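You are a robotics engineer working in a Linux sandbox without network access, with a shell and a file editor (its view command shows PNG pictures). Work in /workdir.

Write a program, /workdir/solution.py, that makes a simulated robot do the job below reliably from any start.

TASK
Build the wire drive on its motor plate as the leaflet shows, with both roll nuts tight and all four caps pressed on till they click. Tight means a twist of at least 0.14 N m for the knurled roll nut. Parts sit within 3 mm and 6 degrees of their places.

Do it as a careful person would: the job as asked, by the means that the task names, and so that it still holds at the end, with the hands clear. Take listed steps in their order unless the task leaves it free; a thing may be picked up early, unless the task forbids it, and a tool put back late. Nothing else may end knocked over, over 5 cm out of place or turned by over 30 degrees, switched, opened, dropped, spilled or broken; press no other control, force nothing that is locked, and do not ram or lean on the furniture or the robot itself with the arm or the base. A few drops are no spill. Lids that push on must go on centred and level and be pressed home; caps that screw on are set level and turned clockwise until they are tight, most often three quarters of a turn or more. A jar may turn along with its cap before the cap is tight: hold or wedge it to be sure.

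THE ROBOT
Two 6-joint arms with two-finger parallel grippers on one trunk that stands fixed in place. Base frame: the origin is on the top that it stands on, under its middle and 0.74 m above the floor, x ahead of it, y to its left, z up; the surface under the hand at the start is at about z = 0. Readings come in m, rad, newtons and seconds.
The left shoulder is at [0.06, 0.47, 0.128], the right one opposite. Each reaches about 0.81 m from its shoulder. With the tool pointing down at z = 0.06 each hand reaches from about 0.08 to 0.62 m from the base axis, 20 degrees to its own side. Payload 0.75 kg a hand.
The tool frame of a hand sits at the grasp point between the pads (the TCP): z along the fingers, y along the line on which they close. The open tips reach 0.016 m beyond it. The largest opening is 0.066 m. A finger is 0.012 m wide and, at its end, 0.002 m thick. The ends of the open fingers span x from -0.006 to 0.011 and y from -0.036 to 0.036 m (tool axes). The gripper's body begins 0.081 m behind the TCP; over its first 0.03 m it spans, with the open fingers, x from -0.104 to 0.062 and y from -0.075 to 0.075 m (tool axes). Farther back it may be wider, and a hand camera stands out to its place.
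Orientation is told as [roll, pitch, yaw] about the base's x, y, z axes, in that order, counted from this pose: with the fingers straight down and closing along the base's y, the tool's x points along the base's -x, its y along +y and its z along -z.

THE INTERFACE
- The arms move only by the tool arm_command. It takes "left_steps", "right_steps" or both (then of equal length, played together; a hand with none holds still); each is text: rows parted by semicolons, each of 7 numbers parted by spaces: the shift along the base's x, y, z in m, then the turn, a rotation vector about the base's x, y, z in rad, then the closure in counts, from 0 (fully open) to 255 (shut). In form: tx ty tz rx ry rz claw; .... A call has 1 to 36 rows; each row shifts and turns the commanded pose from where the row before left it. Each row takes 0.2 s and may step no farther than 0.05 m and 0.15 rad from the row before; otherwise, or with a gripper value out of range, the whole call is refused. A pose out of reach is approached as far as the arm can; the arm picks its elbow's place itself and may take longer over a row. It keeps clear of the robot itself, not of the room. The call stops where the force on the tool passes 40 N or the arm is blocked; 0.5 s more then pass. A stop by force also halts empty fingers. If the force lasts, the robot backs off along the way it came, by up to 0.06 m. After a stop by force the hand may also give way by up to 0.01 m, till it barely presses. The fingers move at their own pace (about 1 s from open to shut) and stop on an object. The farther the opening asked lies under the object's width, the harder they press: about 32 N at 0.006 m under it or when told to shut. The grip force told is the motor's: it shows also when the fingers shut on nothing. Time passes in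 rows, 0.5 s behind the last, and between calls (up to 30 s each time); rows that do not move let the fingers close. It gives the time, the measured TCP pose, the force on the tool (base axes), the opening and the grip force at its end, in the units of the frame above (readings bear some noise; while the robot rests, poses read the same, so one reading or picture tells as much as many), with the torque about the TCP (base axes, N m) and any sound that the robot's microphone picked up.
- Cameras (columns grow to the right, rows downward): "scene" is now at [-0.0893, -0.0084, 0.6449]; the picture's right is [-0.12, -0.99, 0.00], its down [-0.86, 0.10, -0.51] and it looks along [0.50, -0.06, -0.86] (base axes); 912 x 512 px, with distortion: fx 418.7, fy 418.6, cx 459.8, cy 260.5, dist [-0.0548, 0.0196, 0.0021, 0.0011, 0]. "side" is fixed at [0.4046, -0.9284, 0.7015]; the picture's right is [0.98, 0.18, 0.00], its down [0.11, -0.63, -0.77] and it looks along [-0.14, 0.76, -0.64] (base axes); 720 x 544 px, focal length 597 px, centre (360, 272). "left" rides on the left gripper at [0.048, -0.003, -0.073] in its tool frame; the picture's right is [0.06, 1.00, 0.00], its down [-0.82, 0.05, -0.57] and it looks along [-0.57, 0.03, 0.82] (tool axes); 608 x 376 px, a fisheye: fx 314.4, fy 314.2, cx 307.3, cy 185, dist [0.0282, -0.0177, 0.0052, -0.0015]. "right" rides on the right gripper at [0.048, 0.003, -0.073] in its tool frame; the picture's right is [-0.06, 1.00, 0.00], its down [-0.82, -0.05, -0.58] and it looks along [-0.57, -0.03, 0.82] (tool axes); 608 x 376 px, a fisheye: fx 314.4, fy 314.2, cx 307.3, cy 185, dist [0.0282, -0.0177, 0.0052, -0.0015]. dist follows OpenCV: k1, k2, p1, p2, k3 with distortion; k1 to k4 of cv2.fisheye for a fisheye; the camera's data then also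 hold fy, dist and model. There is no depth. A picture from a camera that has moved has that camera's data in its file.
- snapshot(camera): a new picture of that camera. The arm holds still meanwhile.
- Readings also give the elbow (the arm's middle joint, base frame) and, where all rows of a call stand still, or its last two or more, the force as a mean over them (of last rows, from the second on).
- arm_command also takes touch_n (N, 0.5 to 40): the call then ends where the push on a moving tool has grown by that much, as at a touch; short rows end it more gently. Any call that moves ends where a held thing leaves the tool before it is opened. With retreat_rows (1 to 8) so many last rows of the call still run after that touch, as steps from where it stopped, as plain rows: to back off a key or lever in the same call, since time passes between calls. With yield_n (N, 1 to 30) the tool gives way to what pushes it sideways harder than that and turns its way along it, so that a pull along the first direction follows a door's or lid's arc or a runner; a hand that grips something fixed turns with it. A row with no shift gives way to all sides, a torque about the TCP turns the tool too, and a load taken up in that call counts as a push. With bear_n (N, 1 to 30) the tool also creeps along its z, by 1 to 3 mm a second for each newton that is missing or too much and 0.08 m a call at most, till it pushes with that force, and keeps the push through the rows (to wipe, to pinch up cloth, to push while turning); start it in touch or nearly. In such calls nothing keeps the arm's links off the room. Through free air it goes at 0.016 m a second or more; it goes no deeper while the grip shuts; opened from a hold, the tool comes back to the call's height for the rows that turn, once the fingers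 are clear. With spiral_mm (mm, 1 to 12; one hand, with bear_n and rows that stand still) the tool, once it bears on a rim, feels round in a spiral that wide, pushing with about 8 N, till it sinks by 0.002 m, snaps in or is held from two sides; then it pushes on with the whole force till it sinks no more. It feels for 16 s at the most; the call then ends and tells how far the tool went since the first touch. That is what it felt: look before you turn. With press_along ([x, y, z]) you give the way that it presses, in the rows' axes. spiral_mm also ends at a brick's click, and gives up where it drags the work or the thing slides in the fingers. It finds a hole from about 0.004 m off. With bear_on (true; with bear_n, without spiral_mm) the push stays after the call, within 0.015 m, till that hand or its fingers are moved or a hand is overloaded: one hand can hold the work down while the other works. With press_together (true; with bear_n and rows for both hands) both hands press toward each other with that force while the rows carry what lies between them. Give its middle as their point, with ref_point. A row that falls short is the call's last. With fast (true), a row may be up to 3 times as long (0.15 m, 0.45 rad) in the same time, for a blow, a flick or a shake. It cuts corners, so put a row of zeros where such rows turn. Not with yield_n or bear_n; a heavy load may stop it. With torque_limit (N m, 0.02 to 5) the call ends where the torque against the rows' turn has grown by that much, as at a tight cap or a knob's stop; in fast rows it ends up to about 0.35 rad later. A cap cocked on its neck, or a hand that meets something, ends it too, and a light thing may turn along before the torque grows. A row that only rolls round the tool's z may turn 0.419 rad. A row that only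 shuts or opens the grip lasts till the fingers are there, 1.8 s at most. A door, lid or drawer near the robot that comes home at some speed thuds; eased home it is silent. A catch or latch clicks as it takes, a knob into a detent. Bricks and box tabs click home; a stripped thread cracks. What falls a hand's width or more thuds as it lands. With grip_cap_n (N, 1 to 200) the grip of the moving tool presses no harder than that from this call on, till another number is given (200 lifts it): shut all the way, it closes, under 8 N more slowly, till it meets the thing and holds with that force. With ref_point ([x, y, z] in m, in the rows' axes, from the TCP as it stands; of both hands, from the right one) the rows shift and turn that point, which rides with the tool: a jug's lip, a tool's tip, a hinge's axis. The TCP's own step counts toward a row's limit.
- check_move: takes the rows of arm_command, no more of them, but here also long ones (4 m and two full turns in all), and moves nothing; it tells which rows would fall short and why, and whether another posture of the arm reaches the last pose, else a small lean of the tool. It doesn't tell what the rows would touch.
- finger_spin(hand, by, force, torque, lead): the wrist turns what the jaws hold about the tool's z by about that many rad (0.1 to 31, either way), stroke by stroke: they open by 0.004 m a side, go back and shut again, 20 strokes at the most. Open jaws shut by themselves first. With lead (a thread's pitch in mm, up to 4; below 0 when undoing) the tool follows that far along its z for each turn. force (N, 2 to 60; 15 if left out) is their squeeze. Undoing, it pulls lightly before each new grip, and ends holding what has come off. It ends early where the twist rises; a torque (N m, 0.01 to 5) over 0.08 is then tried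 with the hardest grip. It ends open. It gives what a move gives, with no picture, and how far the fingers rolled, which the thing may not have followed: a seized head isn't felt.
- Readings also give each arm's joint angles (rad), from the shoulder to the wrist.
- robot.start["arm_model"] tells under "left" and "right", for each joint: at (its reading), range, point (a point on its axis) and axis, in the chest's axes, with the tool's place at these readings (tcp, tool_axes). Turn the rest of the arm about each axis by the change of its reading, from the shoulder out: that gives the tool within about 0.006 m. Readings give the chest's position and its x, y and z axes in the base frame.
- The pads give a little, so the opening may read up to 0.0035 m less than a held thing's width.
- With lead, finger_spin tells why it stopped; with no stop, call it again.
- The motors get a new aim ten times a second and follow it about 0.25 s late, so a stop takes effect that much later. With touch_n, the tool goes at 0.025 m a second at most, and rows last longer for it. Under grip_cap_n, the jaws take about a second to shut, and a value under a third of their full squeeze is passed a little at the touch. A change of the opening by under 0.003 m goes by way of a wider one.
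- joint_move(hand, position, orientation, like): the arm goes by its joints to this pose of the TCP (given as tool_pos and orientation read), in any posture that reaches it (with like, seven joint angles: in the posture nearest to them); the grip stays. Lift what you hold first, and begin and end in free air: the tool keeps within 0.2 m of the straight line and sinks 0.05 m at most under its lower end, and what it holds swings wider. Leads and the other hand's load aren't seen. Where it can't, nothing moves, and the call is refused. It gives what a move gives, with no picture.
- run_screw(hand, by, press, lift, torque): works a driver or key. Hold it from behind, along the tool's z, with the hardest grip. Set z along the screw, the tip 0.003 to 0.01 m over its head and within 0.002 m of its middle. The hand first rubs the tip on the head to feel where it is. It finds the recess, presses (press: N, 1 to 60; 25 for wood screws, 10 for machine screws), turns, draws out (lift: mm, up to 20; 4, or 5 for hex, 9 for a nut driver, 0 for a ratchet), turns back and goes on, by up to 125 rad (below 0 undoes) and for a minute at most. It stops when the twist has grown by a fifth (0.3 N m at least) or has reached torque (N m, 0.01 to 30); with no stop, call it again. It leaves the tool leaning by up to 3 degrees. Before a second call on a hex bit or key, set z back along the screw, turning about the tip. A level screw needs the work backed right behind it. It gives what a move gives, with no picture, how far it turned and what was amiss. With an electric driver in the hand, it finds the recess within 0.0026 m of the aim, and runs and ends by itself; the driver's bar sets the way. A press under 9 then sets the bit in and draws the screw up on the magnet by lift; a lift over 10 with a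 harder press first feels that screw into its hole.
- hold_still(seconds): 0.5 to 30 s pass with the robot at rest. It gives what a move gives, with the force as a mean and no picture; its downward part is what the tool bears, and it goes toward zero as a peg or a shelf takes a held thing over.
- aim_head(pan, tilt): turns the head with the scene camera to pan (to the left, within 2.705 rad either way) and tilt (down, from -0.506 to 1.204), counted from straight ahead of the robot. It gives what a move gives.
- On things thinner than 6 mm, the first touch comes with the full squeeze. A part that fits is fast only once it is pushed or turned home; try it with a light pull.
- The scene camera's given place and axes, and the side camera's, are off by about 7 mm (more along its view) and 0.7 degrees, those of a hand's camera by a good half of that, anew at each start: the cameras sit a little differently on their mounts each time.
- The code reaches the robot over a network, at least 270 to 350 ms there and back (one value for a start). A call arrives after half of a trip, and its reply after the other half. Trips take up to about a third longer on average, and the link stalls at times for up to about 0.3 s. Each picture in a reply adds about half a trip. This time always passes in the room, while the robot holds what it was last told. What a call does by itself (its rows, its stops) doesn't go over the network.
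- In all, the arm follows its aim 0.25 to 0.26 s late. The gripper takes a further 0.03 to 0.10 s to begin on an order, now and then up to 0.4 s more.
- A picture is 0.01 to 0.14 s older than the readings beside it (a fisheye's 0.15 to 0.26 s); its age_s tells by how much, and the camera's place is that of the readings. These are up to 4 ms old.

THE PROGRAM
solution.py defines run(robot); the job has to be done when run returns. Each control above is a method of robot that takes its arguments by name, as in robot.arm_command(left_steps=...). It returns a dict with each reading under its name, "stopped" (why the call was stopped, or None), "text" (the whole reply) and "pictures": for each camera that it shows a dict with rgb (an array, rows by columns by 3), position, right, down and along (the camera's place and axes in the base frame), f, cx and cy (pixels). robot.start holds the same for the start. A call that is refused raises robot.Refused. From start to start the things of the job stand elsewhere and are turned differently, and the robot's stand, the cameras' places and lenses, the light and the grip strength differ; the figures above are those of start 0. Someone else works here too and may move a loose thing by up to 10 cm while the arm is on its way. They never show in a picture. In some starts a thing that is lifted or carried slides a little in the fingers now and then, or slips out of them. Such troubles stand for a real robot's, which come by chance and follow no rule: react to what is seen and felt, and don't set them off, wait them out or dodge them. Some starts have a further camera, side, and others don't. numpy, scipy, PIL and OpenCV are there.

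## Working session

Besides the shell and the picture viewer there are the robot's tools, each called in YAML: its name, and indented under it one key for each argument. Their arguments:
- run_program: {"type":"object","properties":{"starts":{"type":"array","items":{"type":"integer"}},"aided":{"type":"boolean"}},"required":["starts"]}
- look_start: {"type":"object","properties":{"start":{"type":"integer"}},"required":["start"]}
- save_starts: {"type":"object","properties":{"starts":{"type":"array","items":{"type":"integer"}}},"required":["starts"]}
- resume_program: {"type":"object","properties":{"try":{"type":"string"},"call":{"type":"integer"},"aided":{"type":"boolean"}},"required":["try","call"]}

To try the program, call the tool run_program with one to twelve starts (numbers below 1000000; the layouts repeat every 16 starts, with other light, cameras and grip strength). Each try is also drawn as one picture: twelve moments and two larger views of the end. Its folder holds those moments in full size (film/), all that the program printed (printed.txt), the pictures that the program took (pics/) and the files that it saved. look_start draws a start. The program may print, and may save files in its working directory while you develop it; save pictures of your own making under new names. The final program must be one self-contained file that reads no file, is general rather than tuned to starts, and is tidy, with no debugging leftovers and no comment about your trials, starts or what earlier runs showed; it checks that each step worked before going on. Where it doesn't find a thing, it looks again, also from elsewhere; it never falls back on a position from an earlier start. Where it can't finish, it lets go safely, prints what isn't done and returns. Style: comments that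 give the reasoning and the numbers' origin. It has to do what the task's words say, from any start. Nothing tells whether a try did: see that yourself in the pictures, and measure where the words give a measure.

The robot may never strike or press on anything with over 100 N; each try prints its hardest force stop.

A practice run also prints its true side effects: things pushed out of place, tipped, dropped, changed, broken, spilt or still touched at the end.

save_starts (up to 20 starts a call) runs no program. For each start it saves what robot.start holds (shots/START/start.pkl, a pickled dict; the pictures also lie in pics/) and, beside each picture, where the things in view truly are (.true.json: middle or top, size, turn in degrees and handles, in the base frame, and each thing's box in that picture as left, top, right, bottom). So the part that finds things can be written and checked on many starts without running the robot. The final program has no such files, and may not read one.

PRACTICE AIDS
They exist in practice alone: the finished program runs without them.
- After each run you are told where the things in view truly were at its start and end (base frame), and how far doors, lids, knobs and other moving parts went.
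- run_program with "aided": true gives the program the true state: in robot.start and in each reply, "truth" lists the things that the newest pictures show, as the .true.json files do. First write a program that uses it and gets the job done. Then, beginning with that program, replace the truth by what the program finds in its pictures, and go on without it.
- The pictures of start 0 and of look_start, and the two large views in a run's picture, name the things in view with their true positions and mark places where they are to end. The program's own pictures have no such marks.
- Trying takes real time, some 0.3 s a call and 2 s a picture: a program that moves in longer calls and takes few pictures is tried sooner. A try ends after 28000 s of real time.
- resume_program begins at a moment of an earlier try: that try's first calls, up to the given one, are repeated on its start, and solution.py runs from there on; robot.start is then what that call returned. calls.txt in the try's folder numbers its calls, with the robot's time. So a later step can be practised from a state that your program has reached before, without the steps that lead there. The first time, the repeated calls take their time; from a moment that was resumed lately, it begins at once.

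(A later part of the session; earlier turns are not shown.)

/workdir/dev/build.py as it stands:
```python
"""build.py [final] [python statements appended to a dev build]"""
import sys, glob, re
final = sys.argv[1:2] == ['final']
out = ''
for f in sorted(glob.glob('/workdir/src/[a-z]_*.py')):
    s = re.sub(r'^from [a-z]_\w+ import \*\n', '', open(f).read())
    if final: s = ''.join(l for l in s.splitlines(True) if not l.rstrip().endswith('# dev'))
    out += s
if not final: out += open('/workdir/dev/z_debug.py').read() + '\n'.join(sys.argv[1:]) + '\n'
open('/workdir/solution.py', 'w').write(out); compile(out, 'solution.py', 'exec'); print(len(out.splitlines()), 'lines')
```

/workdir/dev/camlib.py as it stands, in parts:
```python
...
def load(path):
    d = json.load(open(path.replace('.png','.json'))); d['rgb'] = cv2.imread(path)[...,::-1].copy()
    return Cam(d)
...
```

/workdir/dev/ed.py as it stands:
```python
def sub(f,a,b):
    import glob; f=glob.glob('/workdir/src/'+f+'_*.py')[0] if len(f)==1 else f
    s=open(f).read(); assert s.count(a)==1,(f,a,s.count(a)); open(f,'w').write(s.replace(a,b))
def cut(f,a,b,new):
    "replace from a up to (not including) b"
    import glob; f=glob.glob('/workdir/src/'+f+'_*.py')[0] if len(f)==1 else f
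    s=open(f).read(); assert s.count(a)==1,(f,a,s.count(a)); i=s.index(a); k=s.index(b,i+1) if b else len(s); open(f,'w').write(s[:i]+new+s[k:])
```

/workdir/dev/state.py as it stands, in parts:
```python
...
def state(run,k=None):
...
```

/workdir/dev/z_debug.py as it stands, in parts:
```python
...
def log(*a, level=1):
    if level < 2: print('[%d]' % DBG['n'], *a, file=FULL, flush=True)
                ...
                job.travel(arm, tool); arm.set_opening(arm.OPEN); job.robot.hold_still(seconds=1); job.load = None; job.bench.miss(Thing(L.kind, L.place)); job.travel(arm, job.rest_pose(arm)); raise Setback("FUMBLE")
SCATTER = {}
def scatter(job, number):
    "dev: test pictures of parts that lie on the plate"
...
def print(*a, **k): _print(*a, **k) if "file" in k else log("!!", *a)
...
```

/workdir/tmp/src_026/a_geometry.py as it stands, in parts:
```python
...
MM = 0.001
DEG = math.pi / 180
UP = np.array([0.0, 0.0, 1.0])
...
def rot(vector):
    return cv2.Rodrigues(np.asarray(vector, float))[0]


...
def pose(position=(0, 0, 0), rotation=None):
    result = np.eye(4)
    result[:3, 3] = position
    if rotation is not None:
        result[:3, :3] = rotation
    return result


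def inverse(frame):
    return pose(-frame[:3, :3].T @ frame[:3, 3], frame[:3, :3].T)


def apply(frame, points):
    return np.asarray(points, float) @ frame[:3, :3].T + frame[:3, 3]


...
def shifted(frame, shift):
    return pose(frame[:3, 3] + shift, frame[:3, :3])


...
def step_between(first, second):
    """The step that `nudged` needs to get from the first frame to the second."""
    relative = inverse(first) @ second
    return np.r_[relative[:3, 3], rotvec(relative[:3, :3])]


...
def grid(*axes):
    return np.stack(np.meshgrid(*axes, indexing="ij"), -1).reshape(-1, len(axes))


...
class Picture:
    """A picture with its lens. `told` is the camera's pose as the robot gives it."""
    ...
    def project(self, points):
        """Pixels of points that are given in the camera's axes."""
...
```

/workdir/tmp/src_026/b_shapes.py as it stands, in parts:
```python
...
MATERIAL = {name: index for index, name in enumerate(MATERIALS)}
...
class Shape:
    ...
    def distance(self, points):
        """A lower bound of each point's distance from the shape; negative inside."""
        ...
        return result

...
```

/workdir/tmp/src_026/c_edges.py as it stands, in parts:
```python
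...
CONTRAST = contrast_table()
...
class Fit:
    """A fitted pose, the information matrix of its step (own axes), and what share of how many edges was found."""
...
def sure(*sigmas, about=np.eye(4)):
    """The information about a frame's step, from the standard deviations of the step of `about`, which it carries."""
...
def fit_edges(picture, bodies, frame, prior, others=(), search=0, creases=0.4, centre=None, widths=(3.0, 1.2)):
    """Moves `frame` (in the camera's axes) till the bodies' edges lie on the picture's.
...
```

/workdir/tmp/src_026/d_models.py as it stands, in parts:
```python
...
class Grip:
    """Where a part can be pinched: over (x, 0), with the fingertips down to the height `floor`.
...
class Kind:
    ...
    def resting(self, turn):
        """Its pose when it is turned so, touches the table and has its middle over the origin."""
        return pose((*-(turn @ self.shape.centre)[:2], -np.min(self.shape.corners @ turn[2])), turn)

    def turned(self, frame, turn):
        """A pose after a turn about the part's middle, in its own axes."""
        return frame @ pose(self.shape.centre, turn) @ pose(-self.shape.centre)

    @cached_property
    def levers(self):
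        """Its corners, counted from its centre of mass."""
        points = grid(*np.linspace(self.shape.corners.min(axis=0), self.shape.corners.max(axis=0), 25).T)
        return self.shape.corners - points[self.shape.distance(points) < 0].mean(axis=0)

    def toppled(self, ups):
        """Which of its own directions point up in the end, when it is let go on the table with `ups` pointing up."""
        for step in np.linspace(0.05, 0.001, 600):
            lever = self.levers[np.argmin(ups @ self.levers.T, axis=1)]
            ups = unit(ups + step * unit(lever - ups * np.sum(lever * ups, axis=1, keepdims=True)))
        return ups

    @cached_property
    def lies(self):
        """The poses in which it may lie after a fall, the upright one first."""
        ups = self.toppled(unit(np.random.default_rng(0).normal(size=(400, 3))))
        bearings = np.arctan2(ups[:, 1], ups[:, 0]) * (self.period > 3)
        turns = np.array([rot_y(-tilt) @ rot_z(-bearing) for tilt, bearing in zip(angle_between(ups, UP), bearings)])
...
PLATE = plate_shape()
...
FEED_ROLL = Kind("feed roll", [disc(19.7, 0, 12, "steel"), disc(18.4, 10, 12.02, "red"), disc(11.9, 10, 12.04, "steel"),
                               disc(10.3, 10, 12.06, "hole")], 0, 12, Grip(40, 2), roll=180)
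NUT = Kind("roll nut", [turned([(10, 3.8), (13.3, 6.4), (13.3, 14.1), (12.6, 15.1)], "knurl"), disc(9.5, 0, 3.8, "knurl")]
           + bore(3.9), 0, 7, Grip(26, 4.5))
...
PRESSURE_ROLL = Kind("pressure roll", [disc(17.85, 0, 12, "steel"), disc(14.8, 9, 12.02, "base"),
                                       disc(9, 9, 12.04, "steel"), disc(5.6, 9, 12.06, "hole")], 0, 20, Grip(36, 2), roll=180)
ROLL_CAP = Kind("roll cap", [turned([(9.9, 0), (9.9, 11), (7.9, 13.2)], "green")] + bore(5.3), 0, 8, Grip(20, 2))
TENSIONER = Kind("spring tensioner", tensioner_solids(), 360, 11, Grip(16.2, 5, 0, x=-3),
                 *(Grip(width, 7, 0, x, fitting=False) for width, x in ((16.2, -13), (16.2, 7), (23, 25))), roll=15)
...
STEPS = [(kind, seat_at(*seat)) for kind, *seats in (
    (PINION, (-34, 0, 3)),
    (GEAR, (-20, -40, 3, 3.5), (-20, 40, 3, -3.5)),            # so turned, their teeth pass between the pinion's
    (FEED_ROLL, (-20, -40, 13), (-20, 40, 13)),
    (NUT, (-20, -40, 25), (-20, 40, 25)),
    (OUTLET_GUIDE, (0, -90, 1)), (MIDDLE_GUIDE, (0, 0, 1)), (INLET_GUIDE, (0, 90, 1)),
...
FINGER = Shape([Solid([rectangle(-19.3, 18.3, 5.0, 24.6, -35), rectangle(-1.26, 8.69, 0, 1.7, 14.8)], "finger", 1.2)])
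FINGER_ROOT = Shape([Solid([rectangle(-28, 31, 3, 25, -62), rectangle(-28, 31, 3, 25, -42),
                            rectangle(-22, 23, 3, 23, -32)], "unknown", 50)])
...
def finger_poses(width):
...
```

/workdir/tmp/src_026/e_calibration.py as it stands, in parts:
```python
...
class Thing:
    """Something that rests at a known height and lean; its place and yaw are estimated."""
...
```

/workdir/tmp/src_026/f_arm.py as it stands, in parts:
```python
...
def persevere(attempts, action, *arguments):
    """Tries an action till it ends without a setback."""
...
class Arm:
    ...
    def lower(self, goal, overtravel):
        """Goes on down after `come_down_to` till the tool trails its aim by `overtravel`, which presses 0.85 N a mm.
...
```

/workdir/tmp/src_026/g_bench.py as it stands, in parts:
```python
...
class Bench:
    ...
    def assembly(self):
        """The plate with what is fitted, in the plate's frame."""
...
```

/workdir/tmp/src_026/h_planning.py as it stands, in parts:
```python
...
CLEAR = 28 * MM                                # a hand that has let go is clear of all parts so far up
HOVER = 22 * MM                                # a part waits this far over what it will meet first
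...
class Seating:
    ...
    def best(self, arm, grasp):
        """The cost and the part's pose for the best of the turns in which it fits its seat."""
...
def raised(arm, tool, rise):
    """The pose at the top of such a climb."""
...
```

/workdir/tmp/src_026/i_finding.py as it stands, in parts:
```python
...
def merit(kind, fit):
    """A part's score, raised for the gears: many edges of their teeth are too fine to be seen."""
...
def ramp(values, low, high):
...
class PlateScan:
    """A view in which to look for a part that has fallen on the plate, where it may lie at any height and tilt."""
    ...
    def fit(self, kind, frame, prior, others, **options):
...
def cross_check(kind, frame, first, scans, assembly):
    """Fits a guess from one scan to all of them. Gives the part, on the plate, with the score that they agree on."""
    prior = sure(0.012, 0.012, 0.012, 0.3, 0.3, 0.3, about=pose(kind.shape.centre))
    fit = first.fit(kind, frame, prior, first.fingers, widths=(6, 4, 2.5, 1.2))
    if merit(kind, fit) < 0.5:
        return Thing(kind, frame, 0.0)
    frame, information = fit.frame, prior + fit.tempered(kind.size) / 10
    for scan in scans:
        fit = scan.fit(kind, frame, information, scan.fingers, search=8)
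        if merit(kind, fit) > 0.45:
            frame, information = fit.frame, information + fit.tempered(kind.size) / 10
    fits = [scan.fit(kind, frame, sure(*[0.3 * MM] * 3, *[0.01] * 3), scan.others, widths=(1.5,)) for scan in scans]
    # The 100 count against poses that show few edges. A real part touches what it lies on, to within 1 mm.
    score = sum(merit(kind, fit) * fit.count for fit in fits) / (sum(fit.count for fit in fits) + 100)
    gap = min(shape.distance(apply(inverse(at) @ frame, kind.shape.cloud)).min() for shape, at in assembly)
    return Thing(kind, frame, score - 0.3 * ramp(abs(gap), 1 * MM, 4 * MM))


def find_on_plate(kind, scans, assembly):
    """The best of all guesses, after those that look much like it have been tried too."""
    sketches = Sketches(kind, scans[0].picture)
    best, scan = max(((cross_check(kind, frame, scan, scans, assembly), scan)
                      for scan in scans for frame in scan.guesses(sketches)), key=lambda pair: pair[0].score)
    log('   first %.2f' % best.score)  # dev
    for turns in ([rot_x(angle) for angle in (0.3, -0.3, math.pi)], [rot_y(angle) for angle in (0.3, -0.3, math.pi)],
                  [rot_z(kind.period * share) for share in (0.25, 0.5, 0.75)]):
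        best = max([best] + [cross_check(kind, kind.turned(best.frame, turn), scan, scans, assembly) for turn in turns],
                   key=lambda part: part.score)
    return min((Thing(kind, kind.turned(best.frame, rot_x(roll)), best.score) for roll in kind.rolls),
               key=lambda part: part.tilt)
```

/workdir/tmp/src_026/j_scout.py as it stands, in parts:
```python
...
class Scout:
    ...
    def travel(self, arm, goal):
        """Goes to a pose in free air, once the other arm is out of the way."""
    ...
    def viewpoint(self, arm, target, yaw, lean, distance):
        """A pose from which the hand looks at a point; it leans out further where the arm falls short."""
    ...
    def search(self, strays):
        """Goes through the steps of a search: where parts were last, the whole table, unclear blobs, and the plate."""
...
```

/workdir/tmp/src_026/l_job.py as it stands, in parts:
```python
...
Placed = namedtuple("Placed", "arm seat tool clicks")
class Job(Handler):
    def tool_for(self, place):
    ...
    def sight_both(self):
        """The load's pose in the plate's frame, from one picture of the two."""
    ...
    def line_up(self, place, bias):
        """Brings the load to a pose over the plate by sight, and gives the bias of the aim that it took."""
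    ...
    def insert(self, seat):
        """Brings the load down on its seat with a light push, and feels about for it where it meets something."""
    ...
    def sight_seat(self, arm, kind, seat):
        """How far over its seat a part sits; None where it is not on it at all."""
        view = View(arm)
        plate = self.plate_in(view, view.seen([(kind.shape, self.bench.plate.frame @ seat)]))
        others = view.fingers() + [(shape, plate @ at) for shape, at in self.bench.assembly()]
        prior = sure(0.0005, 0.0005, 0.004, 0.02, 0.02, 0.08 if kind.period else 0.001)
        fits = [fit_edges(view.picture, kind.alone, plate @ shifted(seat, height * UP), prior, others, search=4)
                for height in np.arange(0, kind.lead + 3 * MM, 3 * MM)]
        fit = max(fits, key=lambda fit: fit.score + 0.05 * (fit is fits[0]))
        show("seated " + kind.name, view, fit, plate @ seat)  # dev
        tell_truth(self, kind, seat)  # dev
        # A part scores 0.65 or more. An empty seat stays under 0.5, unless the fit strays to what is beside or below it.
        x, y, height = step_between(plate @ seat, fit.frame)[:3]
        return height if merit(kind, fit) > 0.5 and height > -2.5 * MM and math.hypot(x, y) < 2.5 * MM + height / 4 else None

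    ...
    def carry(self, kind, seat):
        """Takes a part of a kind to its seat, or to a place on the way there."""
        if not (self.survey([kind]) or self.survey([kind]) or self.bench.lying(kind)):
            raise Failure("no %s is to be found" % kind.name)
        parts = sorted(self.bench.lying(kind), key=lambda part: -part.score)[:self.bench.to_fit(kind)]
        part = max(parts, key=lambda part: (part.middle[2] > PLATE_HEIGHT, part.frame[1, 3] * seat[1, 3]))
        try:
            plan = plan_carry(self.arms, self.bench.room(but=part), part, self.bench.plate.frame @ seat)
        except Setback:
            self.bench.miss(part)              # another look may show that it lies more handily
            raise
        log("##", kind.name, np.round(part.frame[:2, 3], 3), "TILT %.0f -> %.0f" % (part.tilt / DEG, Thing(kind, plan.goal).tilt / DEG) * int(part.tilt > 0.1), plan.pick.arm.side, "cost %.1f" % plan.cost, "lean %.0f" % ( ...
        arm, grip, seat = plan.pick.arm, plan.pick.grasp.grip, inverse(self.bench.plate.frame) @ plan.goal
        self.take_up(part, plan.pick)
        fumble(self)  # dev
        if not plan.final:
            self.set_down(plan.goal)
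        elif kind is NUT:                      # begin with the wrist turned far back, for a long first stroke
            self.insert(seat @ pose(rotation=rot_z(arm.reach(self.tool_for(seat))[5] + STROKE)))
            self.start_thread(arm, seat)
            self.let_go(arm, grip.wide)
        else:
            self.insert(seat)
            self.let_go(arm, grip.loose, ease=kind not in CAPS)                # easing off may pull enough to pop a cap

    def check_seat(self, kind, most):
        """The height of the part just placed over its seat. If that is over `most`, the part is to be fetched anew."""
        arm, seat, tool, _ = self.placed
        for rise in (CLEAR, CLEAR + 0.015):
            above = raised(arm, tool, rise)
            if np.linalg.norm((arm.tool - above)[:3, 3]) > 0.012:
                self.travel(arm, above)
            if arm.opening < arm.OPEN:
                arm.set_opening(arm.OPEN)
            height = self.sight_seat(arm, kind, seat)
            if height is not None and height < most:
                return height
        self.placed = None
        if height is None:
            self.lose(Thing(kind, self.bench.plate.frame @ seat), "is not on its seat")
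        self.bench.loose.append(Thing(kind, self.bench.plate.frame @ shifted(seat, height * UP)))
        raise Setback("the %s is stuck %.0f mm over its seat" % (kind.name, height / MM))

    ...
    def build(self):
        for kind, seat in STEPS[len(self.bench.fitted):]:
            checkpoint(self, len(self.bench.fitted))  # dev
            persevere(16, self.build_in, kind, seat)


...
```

View /workdir/tmp/mon1.png

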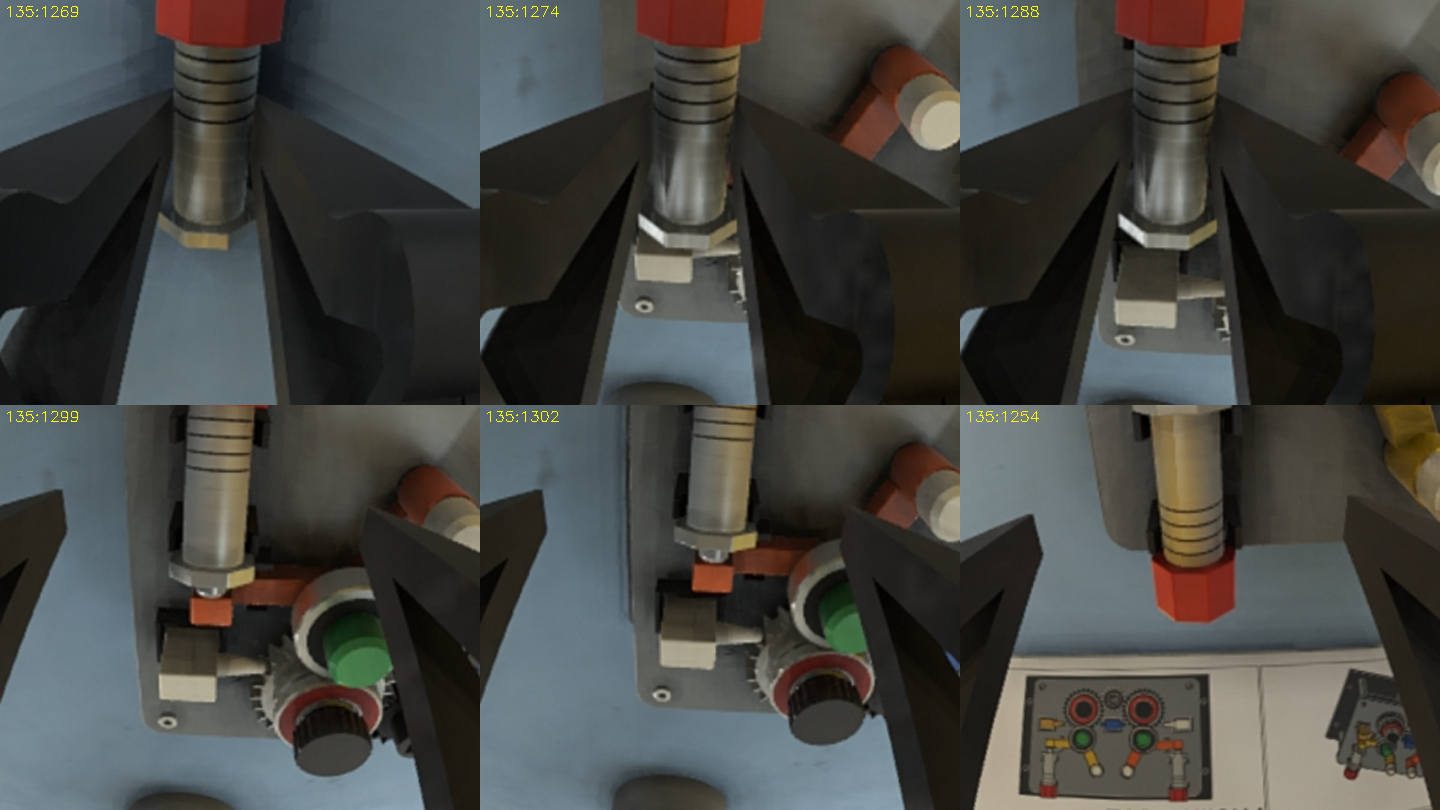

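View /workdir/tmp/mon.png

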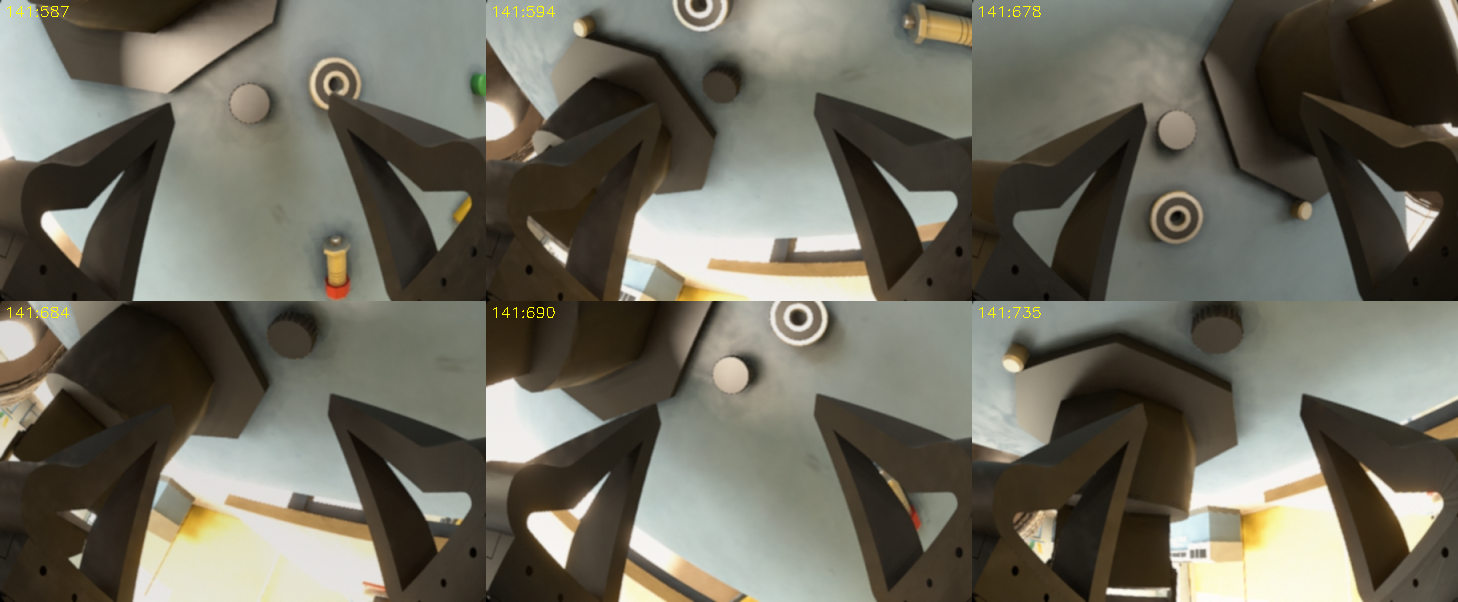

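```bash
cd /workdir && cat src/c_edges.py; grep -n "MATERIAL" -A3 src/b_shapes.py | head -30; cat dev/caps.py
```

```text
from b_shapes import *


# ----------------------------------------------------------------------------------------------
# Fitting a shape's pose to the edges in a picture
# ----------------------------------------------------------------------------------------------

def contrast_table():
    """For each pair of materials, the way the colour must change from the first to the second (0: any way).

    Black is darker than anything under any light, and paint keeps its hue; bare metal may look like anything.
    """
    paints = ("red", "orange", "yellow", "brass", "blue", "green")
    table = np.zeros((len(MATERIALS), len(MATERIALS), 3), np.float32)
    for a, first in enumerate(MATERIALS):
        for b, second in enumerate(MATERIALS):
            change = np.subtract(COLOURS[second], COLOURS[first]).astype(float)
            dark = [name in ("black", "finger", "knurl") for name in (first, second)]
            if first == second or all(dark) or "hole" in (first, second):
                continue
            if {first, second} == {"blue", "table"}:
                table[a, b] = unit(change)
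            elif first in paints or second in paints:
                table[a, b] = unit(change - change.mean())
            elif any(dark) and "steel" not in (first, second):
                table[a, b] = unit(change)
    return table


CONTRAST = contrast_table()


def gradients(picture):
    """Colour change per pixel along columns and rows, relative to the brightness nearby."""
    if not hasattr(picture, "slopes"):
        image = cv2.GaussianBlur(picture.rgb.astype(np.float32), (0, 0), 0.6)
        level = cv2.blur(image.mean(axis=2), (25, 25))[..., None] + 50.0
        picture.slopes = [cv2.Scharr(image, -1, *order) * (5.0 / level) for order in ((1, 0), (0, 1))]
    return picture.slopes


def edge_strength(along_columns, along_rows, normal, contrast, strictness):
    """How strongly the colour changes across an edge's normal, in the expected sense and not along the edge."""
    nx, ny = normal[..., :1], normal[..., 1:]
    across, along = along_columns * nx + along_rows * ny, along_rows * nx - along_columns * ny
    size = np.sqrt(np.einsum("...c,...c->...", across, across))
    askew = np.sqrt(np.einsum("...c,...c->...", along, along))
    sense = np.einsum("...c,...c->...", across, np.broadcast_to(contrast, across.shape)) >= -0.05 * size
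    return size, np.maximum(size - strictness * askew, 0) * sense


def saturate(strength):
    """0 for the grain of a picture (under 2 levels per pixel), towards 1 for any clear edge."""
    strength = np.maximum(strength - 2.0, 0)
    return strength / (strength + 6.0)


class Outline:
    """The edges that `bodies`, a list of (shape, pose in a common frame), show with that frame at `frame`."""

    def __init__(self, picture, bodies, frame, others=(), creases=0.4):
        self.picture = picture
        rows = np.vstack([np.c_[apply(at, shape.edges[:, :3]),
                                (shape.edges[:, 3:12].reshape(-1, 3) @ at[:3, :3].T).reshape(-1, 9),
                                shape.edges[:, 12], np.full(len(shape.edges), b), shape.edge_solid]
                          for b, (shape, at) in enumerate(bodies)])
        view = inverse(frame)[:3, 3] - rows[:, :3]
        first, second = np.sum(rows[:, 6:9] * view, axis=1) > 0, np.sum(rows[:, 9:12] * view, axis=1) > 0
        rows = rows[np.where(rows[:, 12] > 0, first != second, first | second)]
        points = apply(frame, rows[:, :3])
        pixels = picture.project(points)
        inside = np.all((pixels > 4) & (pixels < (picture.width - 5, picture.height - 5)), axis=1)
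        rows, points, pixels = rows[inside], points[inside], pixels[inside]
        tangent = unit(picture.project(points + rows[:, 3:6] @ frame[:3, :3].T * 1e-5) - pixels)
        normal = np.c_[-tangent[:, 1], tangent[:, 0]]

        # A ray to either side of each sample tells whether it is in view and what it parts.
        scene = [(shape, frame @ at) for shape, at in bodies] + list(others)
        rays = picture.rays(np.vstack([pixels - 1.2 * normal, pixels + 1.2 * normal])) if len(rows) else points
        depth, body, solid, material, face = (np.stack(np.split(value, 2)) for value in cast(scene, rays))
        distance = np.linalg.norm(points, axis=1)
        own = (body == rows[:, 13]) & (solid == rows[:, 14])
        slack = 0.0015 + 4 * distance / picture.focal[0]
        visible = own.any(axis=0) & np.all(own | (depth > distance - slack), axis=0)
        visible &= np.all(material != MATERIAL["unknown"], axis=0)
        folded = (np.sum(face[0] * face[1], axis=1) < 0.8) | (depth.max(axis=0) > distance + 2 * slack)
        weight = np.where(material[0] != material[1], 1.0, creases * folded) * visible
        keep = weight > 0
        self.points, self.pixels, self.normal, self.weight = rows[keep, :3], pixels[keep], normal[keep], weight[keep]
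        self.material = material[:, keep]
        self.body = rows[keep, 13].astype(int)
        self.contrast = CONTRAST[self.material[0], self.material[1]]
        # A knurl's outline zigzags. Held to its direction as strictly as others, it would lose against its own shadow.
        self.strictness = np.where(np.any(self.material == MATERIAL["knurl"], axis=0), 0.5, 1.3).astype(np.float32)

    def shift_scores(self, reach, samples=160):
        """The mean edge response for every shift of the whole outline by up to `reach` pixels."""
        size = 2 * reach + 1
        total = np.zeros((size, size), np.float32)
        chosen = np.unique(np.linspace(0, len(self.points) - 1, samples).astype(int)) if len(self.points) else []
        slopes = gradients(self.picture)
        for i in chosen:
            column, row = np.rint(self.pixels[i]).astype(int) - reach
            top, left = max(row, 0), max(column, 0)
            windows = [slope[top:row + size, left:column + size] for slope in slopes]
            response = saturate(edge_strength(*windows, self.normal[i].astype(np.float32), self.contrast[i],
                                              self.strictness[i])[1])
            total[top - row:top - row + response.shape[0], left - column:left - column + response.shape[1]] += (
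                self.weight[i] * response)
        return cv2.GaussianBlur(total, (0, 0), 1.0) / max(self.weight[chosen].sum(), 1.0)

    def candidates(self, reach):
        """Offsets along each normal at which the picture has an edge, and how clear each one is."""
        offsets = np.arange(-reach, reach + 0.01, 0.5)
        grid = (self.pixels[:, None] + offsets[None, :, None] * self.normal[:, None]).astype(np.float32)
        samples = [cv2.remap(slope, grid, None, cv2.INTER_CUBIC) for slope in gradients(self.picture)]
        size, strength = edge_strength(*samples, self.normal[:, None], self.contrast[:, None], self.strictness[:, None])
        before, middle, after = size[:, :-4], size[:, 2:-2], size[:, 4:]
        peak = (middle >= size[:, 1:-3]) & (middle > size[:, 3:-1])
        fine = 0.5 * (after - before) / np.maximum(2 * middle - before - after, 1e-3)
        return offsets[2:-2] + np.clip(fine, -0.5, 0.5), saturate(strength[:, 2:-2]) * peak


class Fit:
    """A fitted pose, the information matrix of its step (own axes), and what share of how many edges was found."""

    def __init__(self, frame, information=np.zeros((6, 6)), score=0.0, count=0):
        self.frame, self.information, self.score, self.count = frame, information, score, count

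    def tempered(self, size, doubt=0.0):
        """The information that is left after the errors that all samples share: 0.2 mm of blur and of misshaping."""
        ray = inverse(self.frame)[:3, 3]
        shared = np.zeros((6, 6))
        shared[:3, :3] = np.outer(ray, ray) * (0.2 * MM / size) ** 2 + np.eye(3) * (0.15 * MM) ** 2
        shared[3:, 3:] = np.eye(3) * (0.2 * MM / size) ** 2
        return np.linalg.solve(np.eye(6) + self.information @ (shared + doubt), self.information)


def pixel_slopes(picture, frame, points):
    """Pixels of points and their derivatives by a step of the frame."""
    seen = apply(frame, points)
    pixels = picture.project(seen)
    by_shift = np.stack([(picture.project(seen + frame[:3, k] * 1e-5) - pixels) / 1e-5 for k in range(3)], axis=2)
    return pixels, np.concatenate([by_shift, np.cross(points[:, None], by_shift)], axis=2)


def sure(*sigmas, about=np.eye(4)):
    """The information about a frame's step, from the standard deviations of the step of `about`, which it carries."""
    back = about[:3, :3].T
    carried = np.block([[back, back @ np.cross(about[:3, 3], np.eye(3))], [np.zeros((3, 3)), back]])
    return carried.T @ np.diag(1.0 / np.square(sigmas)) @ carried


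def fit_edges(picture, bodies, frame, prior, others=(), search=0, creases=0.4, centre=None, widths=(3.0, 1.2)):
    """Moves `frame` (in the camera's axes) till the bodies' edges lie on the picture's.

    `prior` is the information about the pose `centre` (the start, if left out); `search` is how many pixels
    the whole outline is first slid about; `widths` are the pixel distances within which edges attract.
    """
    centre = frame if centre is None else centre
    noise = 1.2                                # px; neighbouring samples share their errors
    if search:
        outline = Outline(picture, bodies, frame, others, creases)
        if len(outline.points) < 8:
            return Fit(frame)
        scores = outline.shift_scores(search)
        shift = np.array(np.unravel_index(scores.argmax(), scores.shape)[::-1]) - search
        for _ in range(2):
            pixels, slopes = pixel_slopes(picture, frame, outline.points)
            slopes = slopes.reshape(-1, 6)
            frame = nudged(frame, np.linalg.solve(slopes.T @ slopes / len(pixels) * 4 + prior,
                                                  slopes.T @ (outline.pixels + shift - pixels).ravel() / len(pixels) * 4))
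    result = Fit(frame)
    for width in widths:
        outline = Outline(picture, bodies, frame, others, creases)
        if len(outline.points) < 8:
            return Fit(frame)
        places, clearness = outline.candidates(math.ceil(2.5 * width) + 1)
        every = np.arange(len(places))
        for sigma in width * np.array([1.0, 0.85, 0.7, 0.6, 0.5, 0.5]):
            pixels, slopes = pixel_slopes(picture, frame, outline.points)
            gaps = places - np.sum((pixels - outline.pixels) * outline.normal, axis=1)[:, None]
            pull = clearness * np.exp(-0.5 * (gaps / sigma) ** 2)
            best = pull.argmax(axis=1)
            gap, weight = gaps[every, best], pull[every, best] * outline.weight / noise ** 2
            across = np.einsum("nk,nkj->nj", outline.normal, slopes)
            information = across.T @ (across * weight[:, None])
            frame = nudged(frame, np.linalg.solve(information + prior,
                                                  across.T @ (weight * gap) + prior @ step_between(frame, centre)))
        found = np.minimum(clearness[every, best] * 2.0, 1.0) * np.exp(-0.5 * gap ** 2)
        result = Fit(frame, information, np.average(found, weights=outline.weight), round(outline.weight.sum()))
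        result.outline, result.gap, result.found, result.weight = outline, gap, found, weight  # dev
    return result
15:MATERIALS = list(COLOURS)
16:MATERIAL = {name: index for index, name in enumerate(MATERIALS)}
17-ROUND = 32                                     # corners of a ring that stands for a circle
18-
19-
--
25:        self.material = MATERIAL[material]
26-        self.spacing = spacing * MM
27-        self.corners = self.rings.reshape(-1, 3)
28-        self.centre = self.corners.mean(axis=0)
--
39:        return Solid(apply(pose(position, rotation), self.rings / MM), MATERIALS[self.material], self.spacing / MM)
40-
41-    def edge_samples(self):
42-        """Rows of point, tangent, the two faces' normals, and 1 where the edge is only a facet of a round side."""
--
114:    material = np.full(count, MATERIAL["table"])
115-    for b, (shape, frame) in enumerate(bodies):
116-        origin, local = inverse(frame)[:3, 3], rays @ frame[:3, :3]
117-        for s, solid in enumerate(shape.solids):
"caps.py RUN [npics]: heights of the 4 caps and 2 nuts in the last pictures over the plate (no calibration needed)"
import sys,json,glob,cv2; sys.path.insert(0,'/workdir/tmp')
from final_020 import *
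np.set_printoptions(suppress=True,precision=2)
PL={0:(.275,-.1),1:(.325,.15),2:(.325,.05),3:(.275,0),4:(.325,-.05),5:(.175,-.15),6:(.325,-.15),9:(.325,-.15),10:(.275,-.1),12:(.275,-.15),13:(.275,0),14:(.325,-.05)}
def pic(f):
    j=json.load(open(f[:-3]+'json')); j['rgb']=cv2.imread(f)[...,::-1].copy(); return Picture(j)
def plate_in(p,xy,asm):
    exp=inverse(p.told)@pose((*xy,0.069)); pr=sure(.015,.015,.015,.08,.08,.08); best=Fit(exp)
    for t,tx in ((0,0),(-.07,0),(.07,0),(0,-.07),(0,.07),(.14,0),(-.14,0)):
        r=fit_edges(p,asm,exp@pose(rotation=rot([tx,0,t])),pr,search=60,widths=(8,6,4)); f=fit_edges(p,asm,r.frame,pr,search=6,widths=(5,3,2,1.2)); best=max(best,f,key=lambda f:f.score)
        if best.score>.55: break
    return best
if __name__=='__main__':
  for run in sys.argv[2:]:
    xy=PL[int(run.split('start')[1])%16]; fs=sorted(glob.glob('/workdir/runs/%s/pics/*.png'%run),key=lambda s:int(s.split('/')[-1].split('_')[0]))[::-1]; k=0
    for f in fs:
        p=pic(f)
        if np.linalg.norm(p.told[:2,3]-xy)>0.16 or p.told[2,3]<0.19: continue
        asm=[(PLATE,np.eye(4))]+[(k_.shape,s) for k_,s in STEPS[:16] if k_ not in CAPS]; b=plate_in(p,xy,asm); o=[]
        for i in (5,6,12,13,16,17):
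            kind,seat=STEPS[i]; others=[(s,b.frame@a) for s,a in asm if a is not seat]
            ft=fit_edges(p,kind.alone,b.frame@seat,sure(0.0005,0.0005,0.004,0.02,0.02,0.001),others,search=4)
            o.append('%5.1f(%.2f)'%(step_between(b.frame@seat,ft.frame)[2]*1000,ft.score) if ft.score>.6 and ft.count>30 else '     -     ')
        print(run,f.split('/')[-1],'%.2f'%b.score,*o); k+=1
        if k>=int(sys.argv[1]): break
```

```bash
cd /workdir/dev && cat > t_e1.py <<'EOF'
from state import *
import json
np.set_printoptions(suppress=True,precision=2,linewidth=200)
PL={0:(.275,-.1),1:(.325,.15),2:(.325,.05),3:(.275,0),4:(.325,-.05),5:(.175,-.15),6:(.325,-.15),7:(.275,-.1),8:(.325,-.05),9:(.325,-.15),10:(.275,-.1),11:(.325,-.05),12:(.275,-.15),13:(.275,0),14:(.325,-.05),15:(.325,.05)}
def pic(run,n):
    f=glob.glob('/workdir/runs/%s/pics/%03d_*.png'%(run,n))[0]; j=json.load(open(f[:-3]+'json')); j['rgb']=cv2.imread(f)[...,::-1].copy(); p=Picture(j); p.side=1 if 'left' in f else -1; return p
def fingers(p,w=0.066):
    s=p.side; M=np.array([[.06*s,1,0],[-.82,.05*s,-.57],[-.57,.03*s,.82]]).T; u,_,v=np.linalg.svd(M); m=pose([.048,-.003*s,-.073],u@v)
    return [(sh,inverse(m)@at) for at in finger_poses(w) for sh in (FINGER,FINGER_ROOT)]
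def plate_in(p,xy,asm,o):
    exp=inverse(p.told)@pose((*xy,0.069)); pr=sure(.015,.015,.015,.08,.08,.08); best=Fit(exp)
    for t,tx in ((0,0),(-.07,0),(.07,0),(0,-.07),(0,.07),(.14,0),(-.14,0)):
        r=fit_edges(p,asm,exp@pose(rotation=rot([tx,0,t])),pr,o,search=60,widths=(8,6,4)); f=fit_edges(p,asm,r.frame,pr,o,search=6,widths=(5,3,2,1.2)); best=max(best,f,key=lambda f:f.score)
        if best.score>.65: break
    return best
if __name__=='__main__':
  for run,n,k in (('026_start135',1299,19),('026_start135',1302,19),('026_start135',1254,18)):
    p=pic(run,n); asm=[(PLATE,np.eye(4))]+[(a.shape,s) for a,s in STEPS[:k]]; b=plate_in(p,PL[int(run[9:])%16],asm,fingers(p)); kind,seat=STEPS[k]; print(n,'plate %.2f'%b.score)
    others=fingers(p)+[(s,b.frame@a) for s,a in asm]
    for sx,st in ((0.0005,0.02),(0.0015,0.1)):
        for h in np.arange(0,14,3)*MM:
            f=fit_edges(p,kind.alone,b.frame@shifted(seat,h*UP),sure(sx,0.0005,0.004,0.02,st,0.08),others,search=4); s=step_between(b.frame@seat,f.frame)
            print('  ',st,'%.0f'%(h*1e3),'%.2f'%f.score,f.count,np.round(s[:3]*1e3,1),np.round(s[3:]/DEG,1))
  for n in (587,678,690,696,594,684):
    p=pic('026_start141',n); e=inverse(p.told)@pose((0.205,-0.466,0)); o=[]
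    for pol in (1,0):
        C=CONTRAST.copy(); a,b=MATERIAL['knurl'],MATERIAL['table']; CONTRAST[a,b]*=pol; CONTRAST[b,a]*=pol
        f=fit_edges(p,NUT.alone,e,sure(.01,.01,.008,.05,.05,.001),fingers(p),search=45,widths=(4,2.5,1.2)); o.append('%.2f %s'%(f.score,np.round(p.project(apply(f.frame,NUT.shape.centre))*0.8))); CONTRAST[:]=C
    print(n,*o)
EOF
python3 t_e1.py
```

```text
1299 plate 0.55
   0.02 0 0.47 169 [ 1.4 -0.2 -0.4] [ 0.3 -0.4  0.8]
   0.02 3 0.50 177 [ 1.  -0.2  2.5] [ 0.   1.6 -0.1]
   0.02 6 0.49 177 [ 1.  -0.2  2.7] [ 0.   1.7 -0.2]
   0.02 9 0.41 180 [-0.3 -0.1  5.5] [ 0.  -1.9  0.8]
   0.02 12 0.34 180 [-0.4 -0.   7.2] [ 0.1 -0.9  0.4]
   0.1 0 0.56 169 [ 2.6 -0.3 -0.1] [ 0.2 -3.1  0.9]
   0.1 3 0.56 177 [ 2.7 -0.1  4.6] [-0.1 -0.8  0.6]
   0.1 6 0.57 176 [ 2.6 -0.   4.4] [ 0.  -0.7  0.9]
   0.1 9 0.37 182 [-2.1 -0.1  4.8] [ 0.3  1.3 -0.4]
   0.1 12 0.43 165 [-3.9 -0.2  5.5] [ 0.2  5.7 -0.1]
1302 plate 0.56
   0.02 0 0.54 159 [ 0.5 -0.2  1.2] [0.5 1.9 0.9]
   0.02 3 0.54 159 [ 0.5 -0.2  1.3] [0.5 1.9 0.8]
   0.02 6 0.53 161 [ 0.4 -0.2  1.5] [0.5 2.  0.9]
   0.02 9 0.48 153 [ 0.6 -0.   5.3] [0.3 2.9 0.2]
   0.02 12 0.35 182 [-0.5  0.1  7.5] [-0.1 -1.2  1.4]
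   0.1 0 0.55 156 [ 0.1 -0.3  1. ] [0.5 2.8 0.8]
   0.1 3 0.54 161 [ 0.2 -0.3  1.2] [0.5 2.7 0.9]
   0.1 6 0.56 155 [ 0.3 -0.2  1.4] [0.5 2.6 0.9]
   0.1 9 0.60 162 [-2.6 -0.1  4.8] [ 0.  11.1 -0. ]
   0.1 12 0.42 165 [-3.1 -0.1  6.1] [ 0.2  3.7 -0.1]
1254 plate 0.60
   0.02 0 0.79 187 [ 0.7 -0.3 -1. ] [ 1.2  1.5 -0.5]
   0.02 3 0.79 187 [ 0.6 -0.3 -1. ] [ 1.2  1.5 -0.5]
   0.02 6 0.62 189 [ 0.6 -0.3  0. ] [ 1.   1.  -0.4]
   0.02 9 0.58 190 [ 0.5 -0.2  1.8] [ 0.9  0.3 -0.2]
   0.02 12 0.39 196 [-0.5 -0.7  8.8] [ 1.3 -1.3 -0.9]
   0.1 0 0.80 187 [ 0.7 -0.3 -1.1] [ 1.2  1.5 -0.5]
   0.1 3 0.80 187 [ 0.7 -0.3 -1.1] [ 1.2  1.6 -0.5]
   0.1 6 0.64 189 [ 0.7 -0.3 -0.5] [ 1.   1.1 -0.4]
   0.1 9 0.59 189 [ 0.6 -0.2  1.5] [ 0.9  0.1 -0.2]
   0.1 12 0.37 196 [-0.6 -0.8  9.2] [ 1.4 -1.6 -1. ]
587 0.46 [252. 103.] 0.83 [250. 103.]
678 0.44 [199. 134.] 0.77 [202. 130.]
690 0.36 [256.  69.] 0.75 [246.  73.]
696 0.75 [249. 102.] 0.88 [249. 102.]
594 0.87 [237.  83.] 0.87 [237.  83.]
684 0.86 [293.  32.] 0.86 [293.  32.]
```

```bash
cd /workdir && python3 - <<'EOF'
import re,glob,collections,numpy as np
np.set_printoptions(suppress=True,precision=2,linewidth=200)
D=collections.defaultdict(list)
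for f in glob.glob('runs/02[1245]_*/full.txt')+glob.glob('runs/01[89]_*/full.txt'):
    for l in open(f):
        m=re.search(r'see (seated .*?|motor pinion|roll nut) (\d\.\d\d) (\d+) \[(.*)\]',l)
        if m: D[m[1]].append([float(m[2]),int(m[3])]+[float(x) for x in m[4].split()])
for k,v in D.items():
    v=np.array(v); print(k.ljust(28),len(v),'score',np.percentile(v[:,0],[0,2,10,50]),'n',np.percentile(v[:,1],[5,50]),'z',np.percentile(v[:,4],[0,5,50,95,100]),'tilt',np.percentile(np.hypot(v[:,5],v[:,6]),[50,95]))
EOF
```

```text
motor pinion                 127 score [0.   0.48 0.62 0.7 ] n [164.8 231. ] z [-2.   -1.6  -0.3   0.77  5.1 ] tilt [ 4.6  10.28]
seated motor pinion          47 score [0.52 0.53 0.57 0.65] n [211.3 232. ] z [-2.  -1.7 -1.3 -0.7 -0.5] tilt [ 5.97 12.36]
seated drive gear            91 score [0.48 0.52 0.56 0.62] n [316.5 358. ] z [-1.3  -1.15 -0.8  -0.3  -0.1 ] tilt [ 5.38 11.65]
seated feed roll             93 score [0.59 0.62 0.74 0.79] n [141. 147.] z [-1.1  -1.   -0.5   4.48  5.  ] tilt [ 6.72 19.82]
roll nut                     227 score [0.   0.59 0.7  0.81] n [64. 67.] z [-1.6 -0.8  0.2  1.6 14.4] tilt [0.71 2.39]
seated roll nut              651 score [0.51 0.62 0.69 0.78] n [63. 66.] z [-0.6   0.2   2.6   4.65  5.2 ] tilt [3.94 8.16]
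seated outlet guide          39 score [0.66 0.69 0.74 0.86] n [77. 79.] z [-2.1  -1.1   0.5   1.42  2.  ] tilt [11.18 17.34]
seated middle guide          39 score [0.58 0.59 0.67 0.76] n [77. 83.] z [-1.9  -0.6   0.7   1.92  2.3 ] tilt [ 9.52 17.31]
seated inlet guide           39 score [0.76 0.79 0.83 0.89] n [77. 80.] z [-0.3  -0.12  0.9   1.61  2.5 ] tilt [10.55 17.89]
seated yellow pressure arm   38 score [0.74 0.74 0.75 0.83] n [121.8 221.5] z [-0.9  -0.53  0.1   1.43  1.7 ] tilt [11.77 16.8 ]
seated orange pressure arm   38 score [0.73 0.76 0.81 0.86] n [ 86. 129.] z [-0.6  -0.5   0.15  1.1   1.1 ] tilt [ 9.75 15.17]
seated pivot cap             76 score [0.71 0.75 0.78 0.83] n [64. 65.] z [-0.4 -0.3  0.1  0.9  1.7] tilt [3.53 5.86]
seated pressure roll         68 score [0.78 0.78 0.81 0.84] n [134.35 138.  ] z [-0.4  -0.17  0.45  0.96  1.2 ] tilt [12.77 22.46]
seated roll cap              73 score [0.72 0.73 0.81 0.85] n [66. 66.] z [-0.1  0.1  0.6  1.5  2.2] tilt [4.9  9.68]
seated spring tensioner      60 score [0.7  0.73 0.77 0.8 ] n [155.95 182.5 ] z [-1.6 -1.5 -1.  -0.4  0.4] tilt [27.71 34.7 ]
```

```bash
cd /workdir/dev && cat > /tmp/e3.py <<'EOF'
from ed import *
sub('d','''Grip(36, 2), roll=180)''','''Grip(36, 2),
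                     roll=180)''')
sub('c','''    Black is darker than anything under any light, and paint keeps its hue; bare metal may look like anything.
''','''    Black is darker than all else, but for a nut's top where it mirrors the lamp, and paint keeps its hue.
    Bare metal may look like anything.
''')
sub('c','''if first == second or all(dark) or "hole" in (first, second):''','''if first == second or all(dark) or "hole" in (first, second) or {first, second} == {"knurl", "table"}:''')
sub('d','''    @cached_property
    def levers(self):
        """Its corners, counted from its centre of mass."""
        points = grid(*np.linspace(self.shape.corners.min(axis=0), self.shape.corners.max(axis=0), 25).T)
        return self.shape.corners - points[self.shape.distance(points) < 0].mean(axis=0)
''','''    @cached_property
    def bulk(self):
        """Points that fill it evenly."""
        points = grid(*np.linspace(self.shape.corners.min(axis=0), self.shape.corners.max(axis=0), 25).T)
        return points[self.shape.distance(points) < 0]

    @cached_property
    def levers(self):
        """Its corners, counted from its centre of mass."""
        return self.shape.corners - self.bulk.mean(axis=0)
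''')
cut('i','''    # The 100 count against poses''','''

def find_on_plate''','''    # The 100 count against poses that show few edges.
    score = sum(merit(kind, fit) * fit.count for fit in fits) / (sum(fit.count for fit in fits) + 100)
    # A real part touches what it lies on, to within 1 mm, and a pin in its bore fills a quarter of it at most.
    # Where more is filled, the edges are those of a part that is fitted already.
    skin, bulk = (np.min([shape.distance(apply(inverse(at) @ frame, points)) for shape, at in assembly], axis=0)
                  for points in (kind.shape.cloud, kind.bulk[::7]))
    return Thing(kind, frame, (score - 0.3 * ramp(abs(skin.min()), 1 * MM, 4 * MM)) * (np.mean(bulk < 0) < 0.35))
''')
sub('l','''        x, y, height = step_between(plate @ seat, fit.frame)[:3]
''','''        x, y, height, _, pitch, yaw = step_between(plate @ seat, fit.frame)
        if kind is TENSIONER and (fit.score < 0.62 or math.hypot(pitch, yaw) > 3.5 * DEG):
            return None                        # with its collar or its knob on a saddle, it slants by 8 degrees
''')
sub('l','''    def check_seat(self, kind, most):''','''    def side_views(self, arm, part):
        """The two poses from which a part is seen most nearly along its y."""
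        tools = [self.viewpoint(arm, part.middle, yaw, lean, 0.18)
                 for yaw, *lean in grid(np.arange(-2.5, 3), [-0.3, 0, 0.3], [-0.3, 0, 0.3])]
        return sorted((tool for tool in tools if tool is not None),
                      key=lambda tool: -abs((inverse(part.frame) @ tool @ arm.mount)[1, 3]))[:2]

    def check_seat(self, kind, most):''')
sub('l','''        for rise in (CLEAR, CLEAR + 0.015):
            above = raised(arm, tool, rise)
            if np.linalg.norm((arm.tool - above)[:3, 3]) > 0.012:
                self.travel(arm, above)
''','''        # From above, one end of the long tensioner is out of view, and a slant hardly shows.
        lookouts = self.side_views(arm, Thing(kind, self.bench.plate.frame @ seat)) if kind is TENSIONER else []
        for lookout in lookouts or [raised(arm, tool, rise) for rise in (CLEAR, CLEAR + 0.015)]:
            if np.linalg.norm((arm.tool - lookout)[:3, 3]) > 0.012:
                self.travel(arm, lookout)
''')
sub('l','persevere(16,','persevere(20,')
sub('l','''        else:
            self.insert(seat)
''','''        else:
            self.insert(seat) if not MISPLACE else misplace(self, seat)  # dev
            if 0:  # dev
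              pass  # dev
''') if 0 else None
sub('/workdir/dev/z_debug.py','''SCATTER = {}
''','''MISPLACE = {}
_insert = Job.insert
def misplace(job, seat):
    "dev test of the checks: put a part down off its seat"
    k = len(job.bench.fitted)
    if not MISPLACE.get(k): return _insert(job, seat)
    off = shifted(seat, np.array(MISPLACE[k].pop()) * MM); arm = job.load.arm; kind = job.load.kind; log('!! MISPLACE', (off - seat)[:3, 3])
    job.travel(arm, shifted(job.tool_for(off), (kind.lead + HOVER) * UP)); job.placed = Placed(arm, seat, job.tool_for(seat), arm.clicks); job.sight_both()
    job.line_up(shifted(off, (kind.lead + 6 * MM) * UP), np.zeros(3)); arm.lower(job.tool_for(off), 3.5 * MM)
Job.insert = misplace
SCATTER = {}
''')
EOF
PYTHONPATH=. python3 /tmp/e3.py && cat > t_e2.py <<'EOF'
from t_e1 import *
import time
class V: pass
j=state('025_start67',4); j.bench.fitted=STEPS[:4]; S=[]
for n in (425,428,431,434,437,440,443,446,449,452,456,459):
    v=V(); v.picture=p=pic('026_start141',n); v.fingers=lambda p=p: fingers(p); b=plate_in(p,PL[13],j.bench.assembly(),fingers(p))
    if b.score>.5: S.append(PlateScan(v,b.frame,j.bench))
r=find_on_plate(FEED_ROLL,S,j.bench.assembly()); print(len(S),r.score,r.middle*1e3,r.tilt/DEG)
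EOF
python3 t_e2.py & cat > t_e3.py <<'EOF'
from state import *
import time
for s in (65,69,70,72):
    j=state('025_start%d'%s,19)
    for a in j.arms:
      for k in (18,19):
        t=time.time(); P=Thing(TENSIONER,j.bench.plate.frame@STEPS[k][1]); print(s,a.side,k,[np.round((inverse(P.frame)@T@a.mount)[:3,3]*1e3) for T in j.side_views(a,P)],'%.1f'%(time.time()-t))
EOF
python3 t_e3.py; wait
```

```text
65 left 18 [array([ -5., 126., 140.]), array([ 54., 108., 144.])] 0.6
65 left 19 [array([  29., -123.,  139.]), array([-37., 120., 140.])] 0.8
65 right 18 [array([   6., -136.,  129.]), array([   9., -131.,  134.])] 0.6
65 right 19 [] 0.8
69 left 18 [array([ -8.,  88., 168.]), array([ 21.,  85., 168.])] 0.7
69 left 19 [array([ 38., 122., 138.]), array([ -9., 110., 153.])] 0.6
69 right 18 [array([ -6., 127., 138.]), array([  -3., -126.,  139.])] 0.5
69 right 19 [array([  27., -123.,  139.]), array([ -19., -107.,  154.])] 0.6
70 left 18 [] 1.0
70 left 19 [array([  5., 137., 128.]), array([  8., 132., 133.])] 0.6
70 right 18 [array([ 29., 123., 139.]), array([ -37., -120.,  140.])] 0.5
70 right 19 [array([  -5., -126.,  140.]), array([ 18., -99., 160.])] 0.5
72 left 18 [array([-39., 132., 127.]), array([-37., 126., 134.])] 0.8
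72 left 19 [array([  1., 126., 139.]), array([ 59., 106., 144.])] 0.5
72 right 18 [array([ -16., -125.,  139.]), array([  45., -113.,  144.])] 0.5
72 right 19 [array([   9., -126.,  139.]), array([  14., -118.,  146.])] 0.7
12 0.132851241616472 [-11.62 -33.61  32.44] 9.204799809669709
```

```bash
cd /workdir && python3 dev/build.py final && python3 dev/lint.py && cp solution.py tmp/final_027.py && cp -r src tmp/src_027 && python3 dev/build.py "MISPLACE={19:[[(2.2,0,0),(2.8,0,0),(-1.8,0,0),(-2.5,0,0)][np.random.default_rng().integers(4)]]}"
```

```text
2509 lines
unused ['run']
self.? []
long []
2694 lines
```

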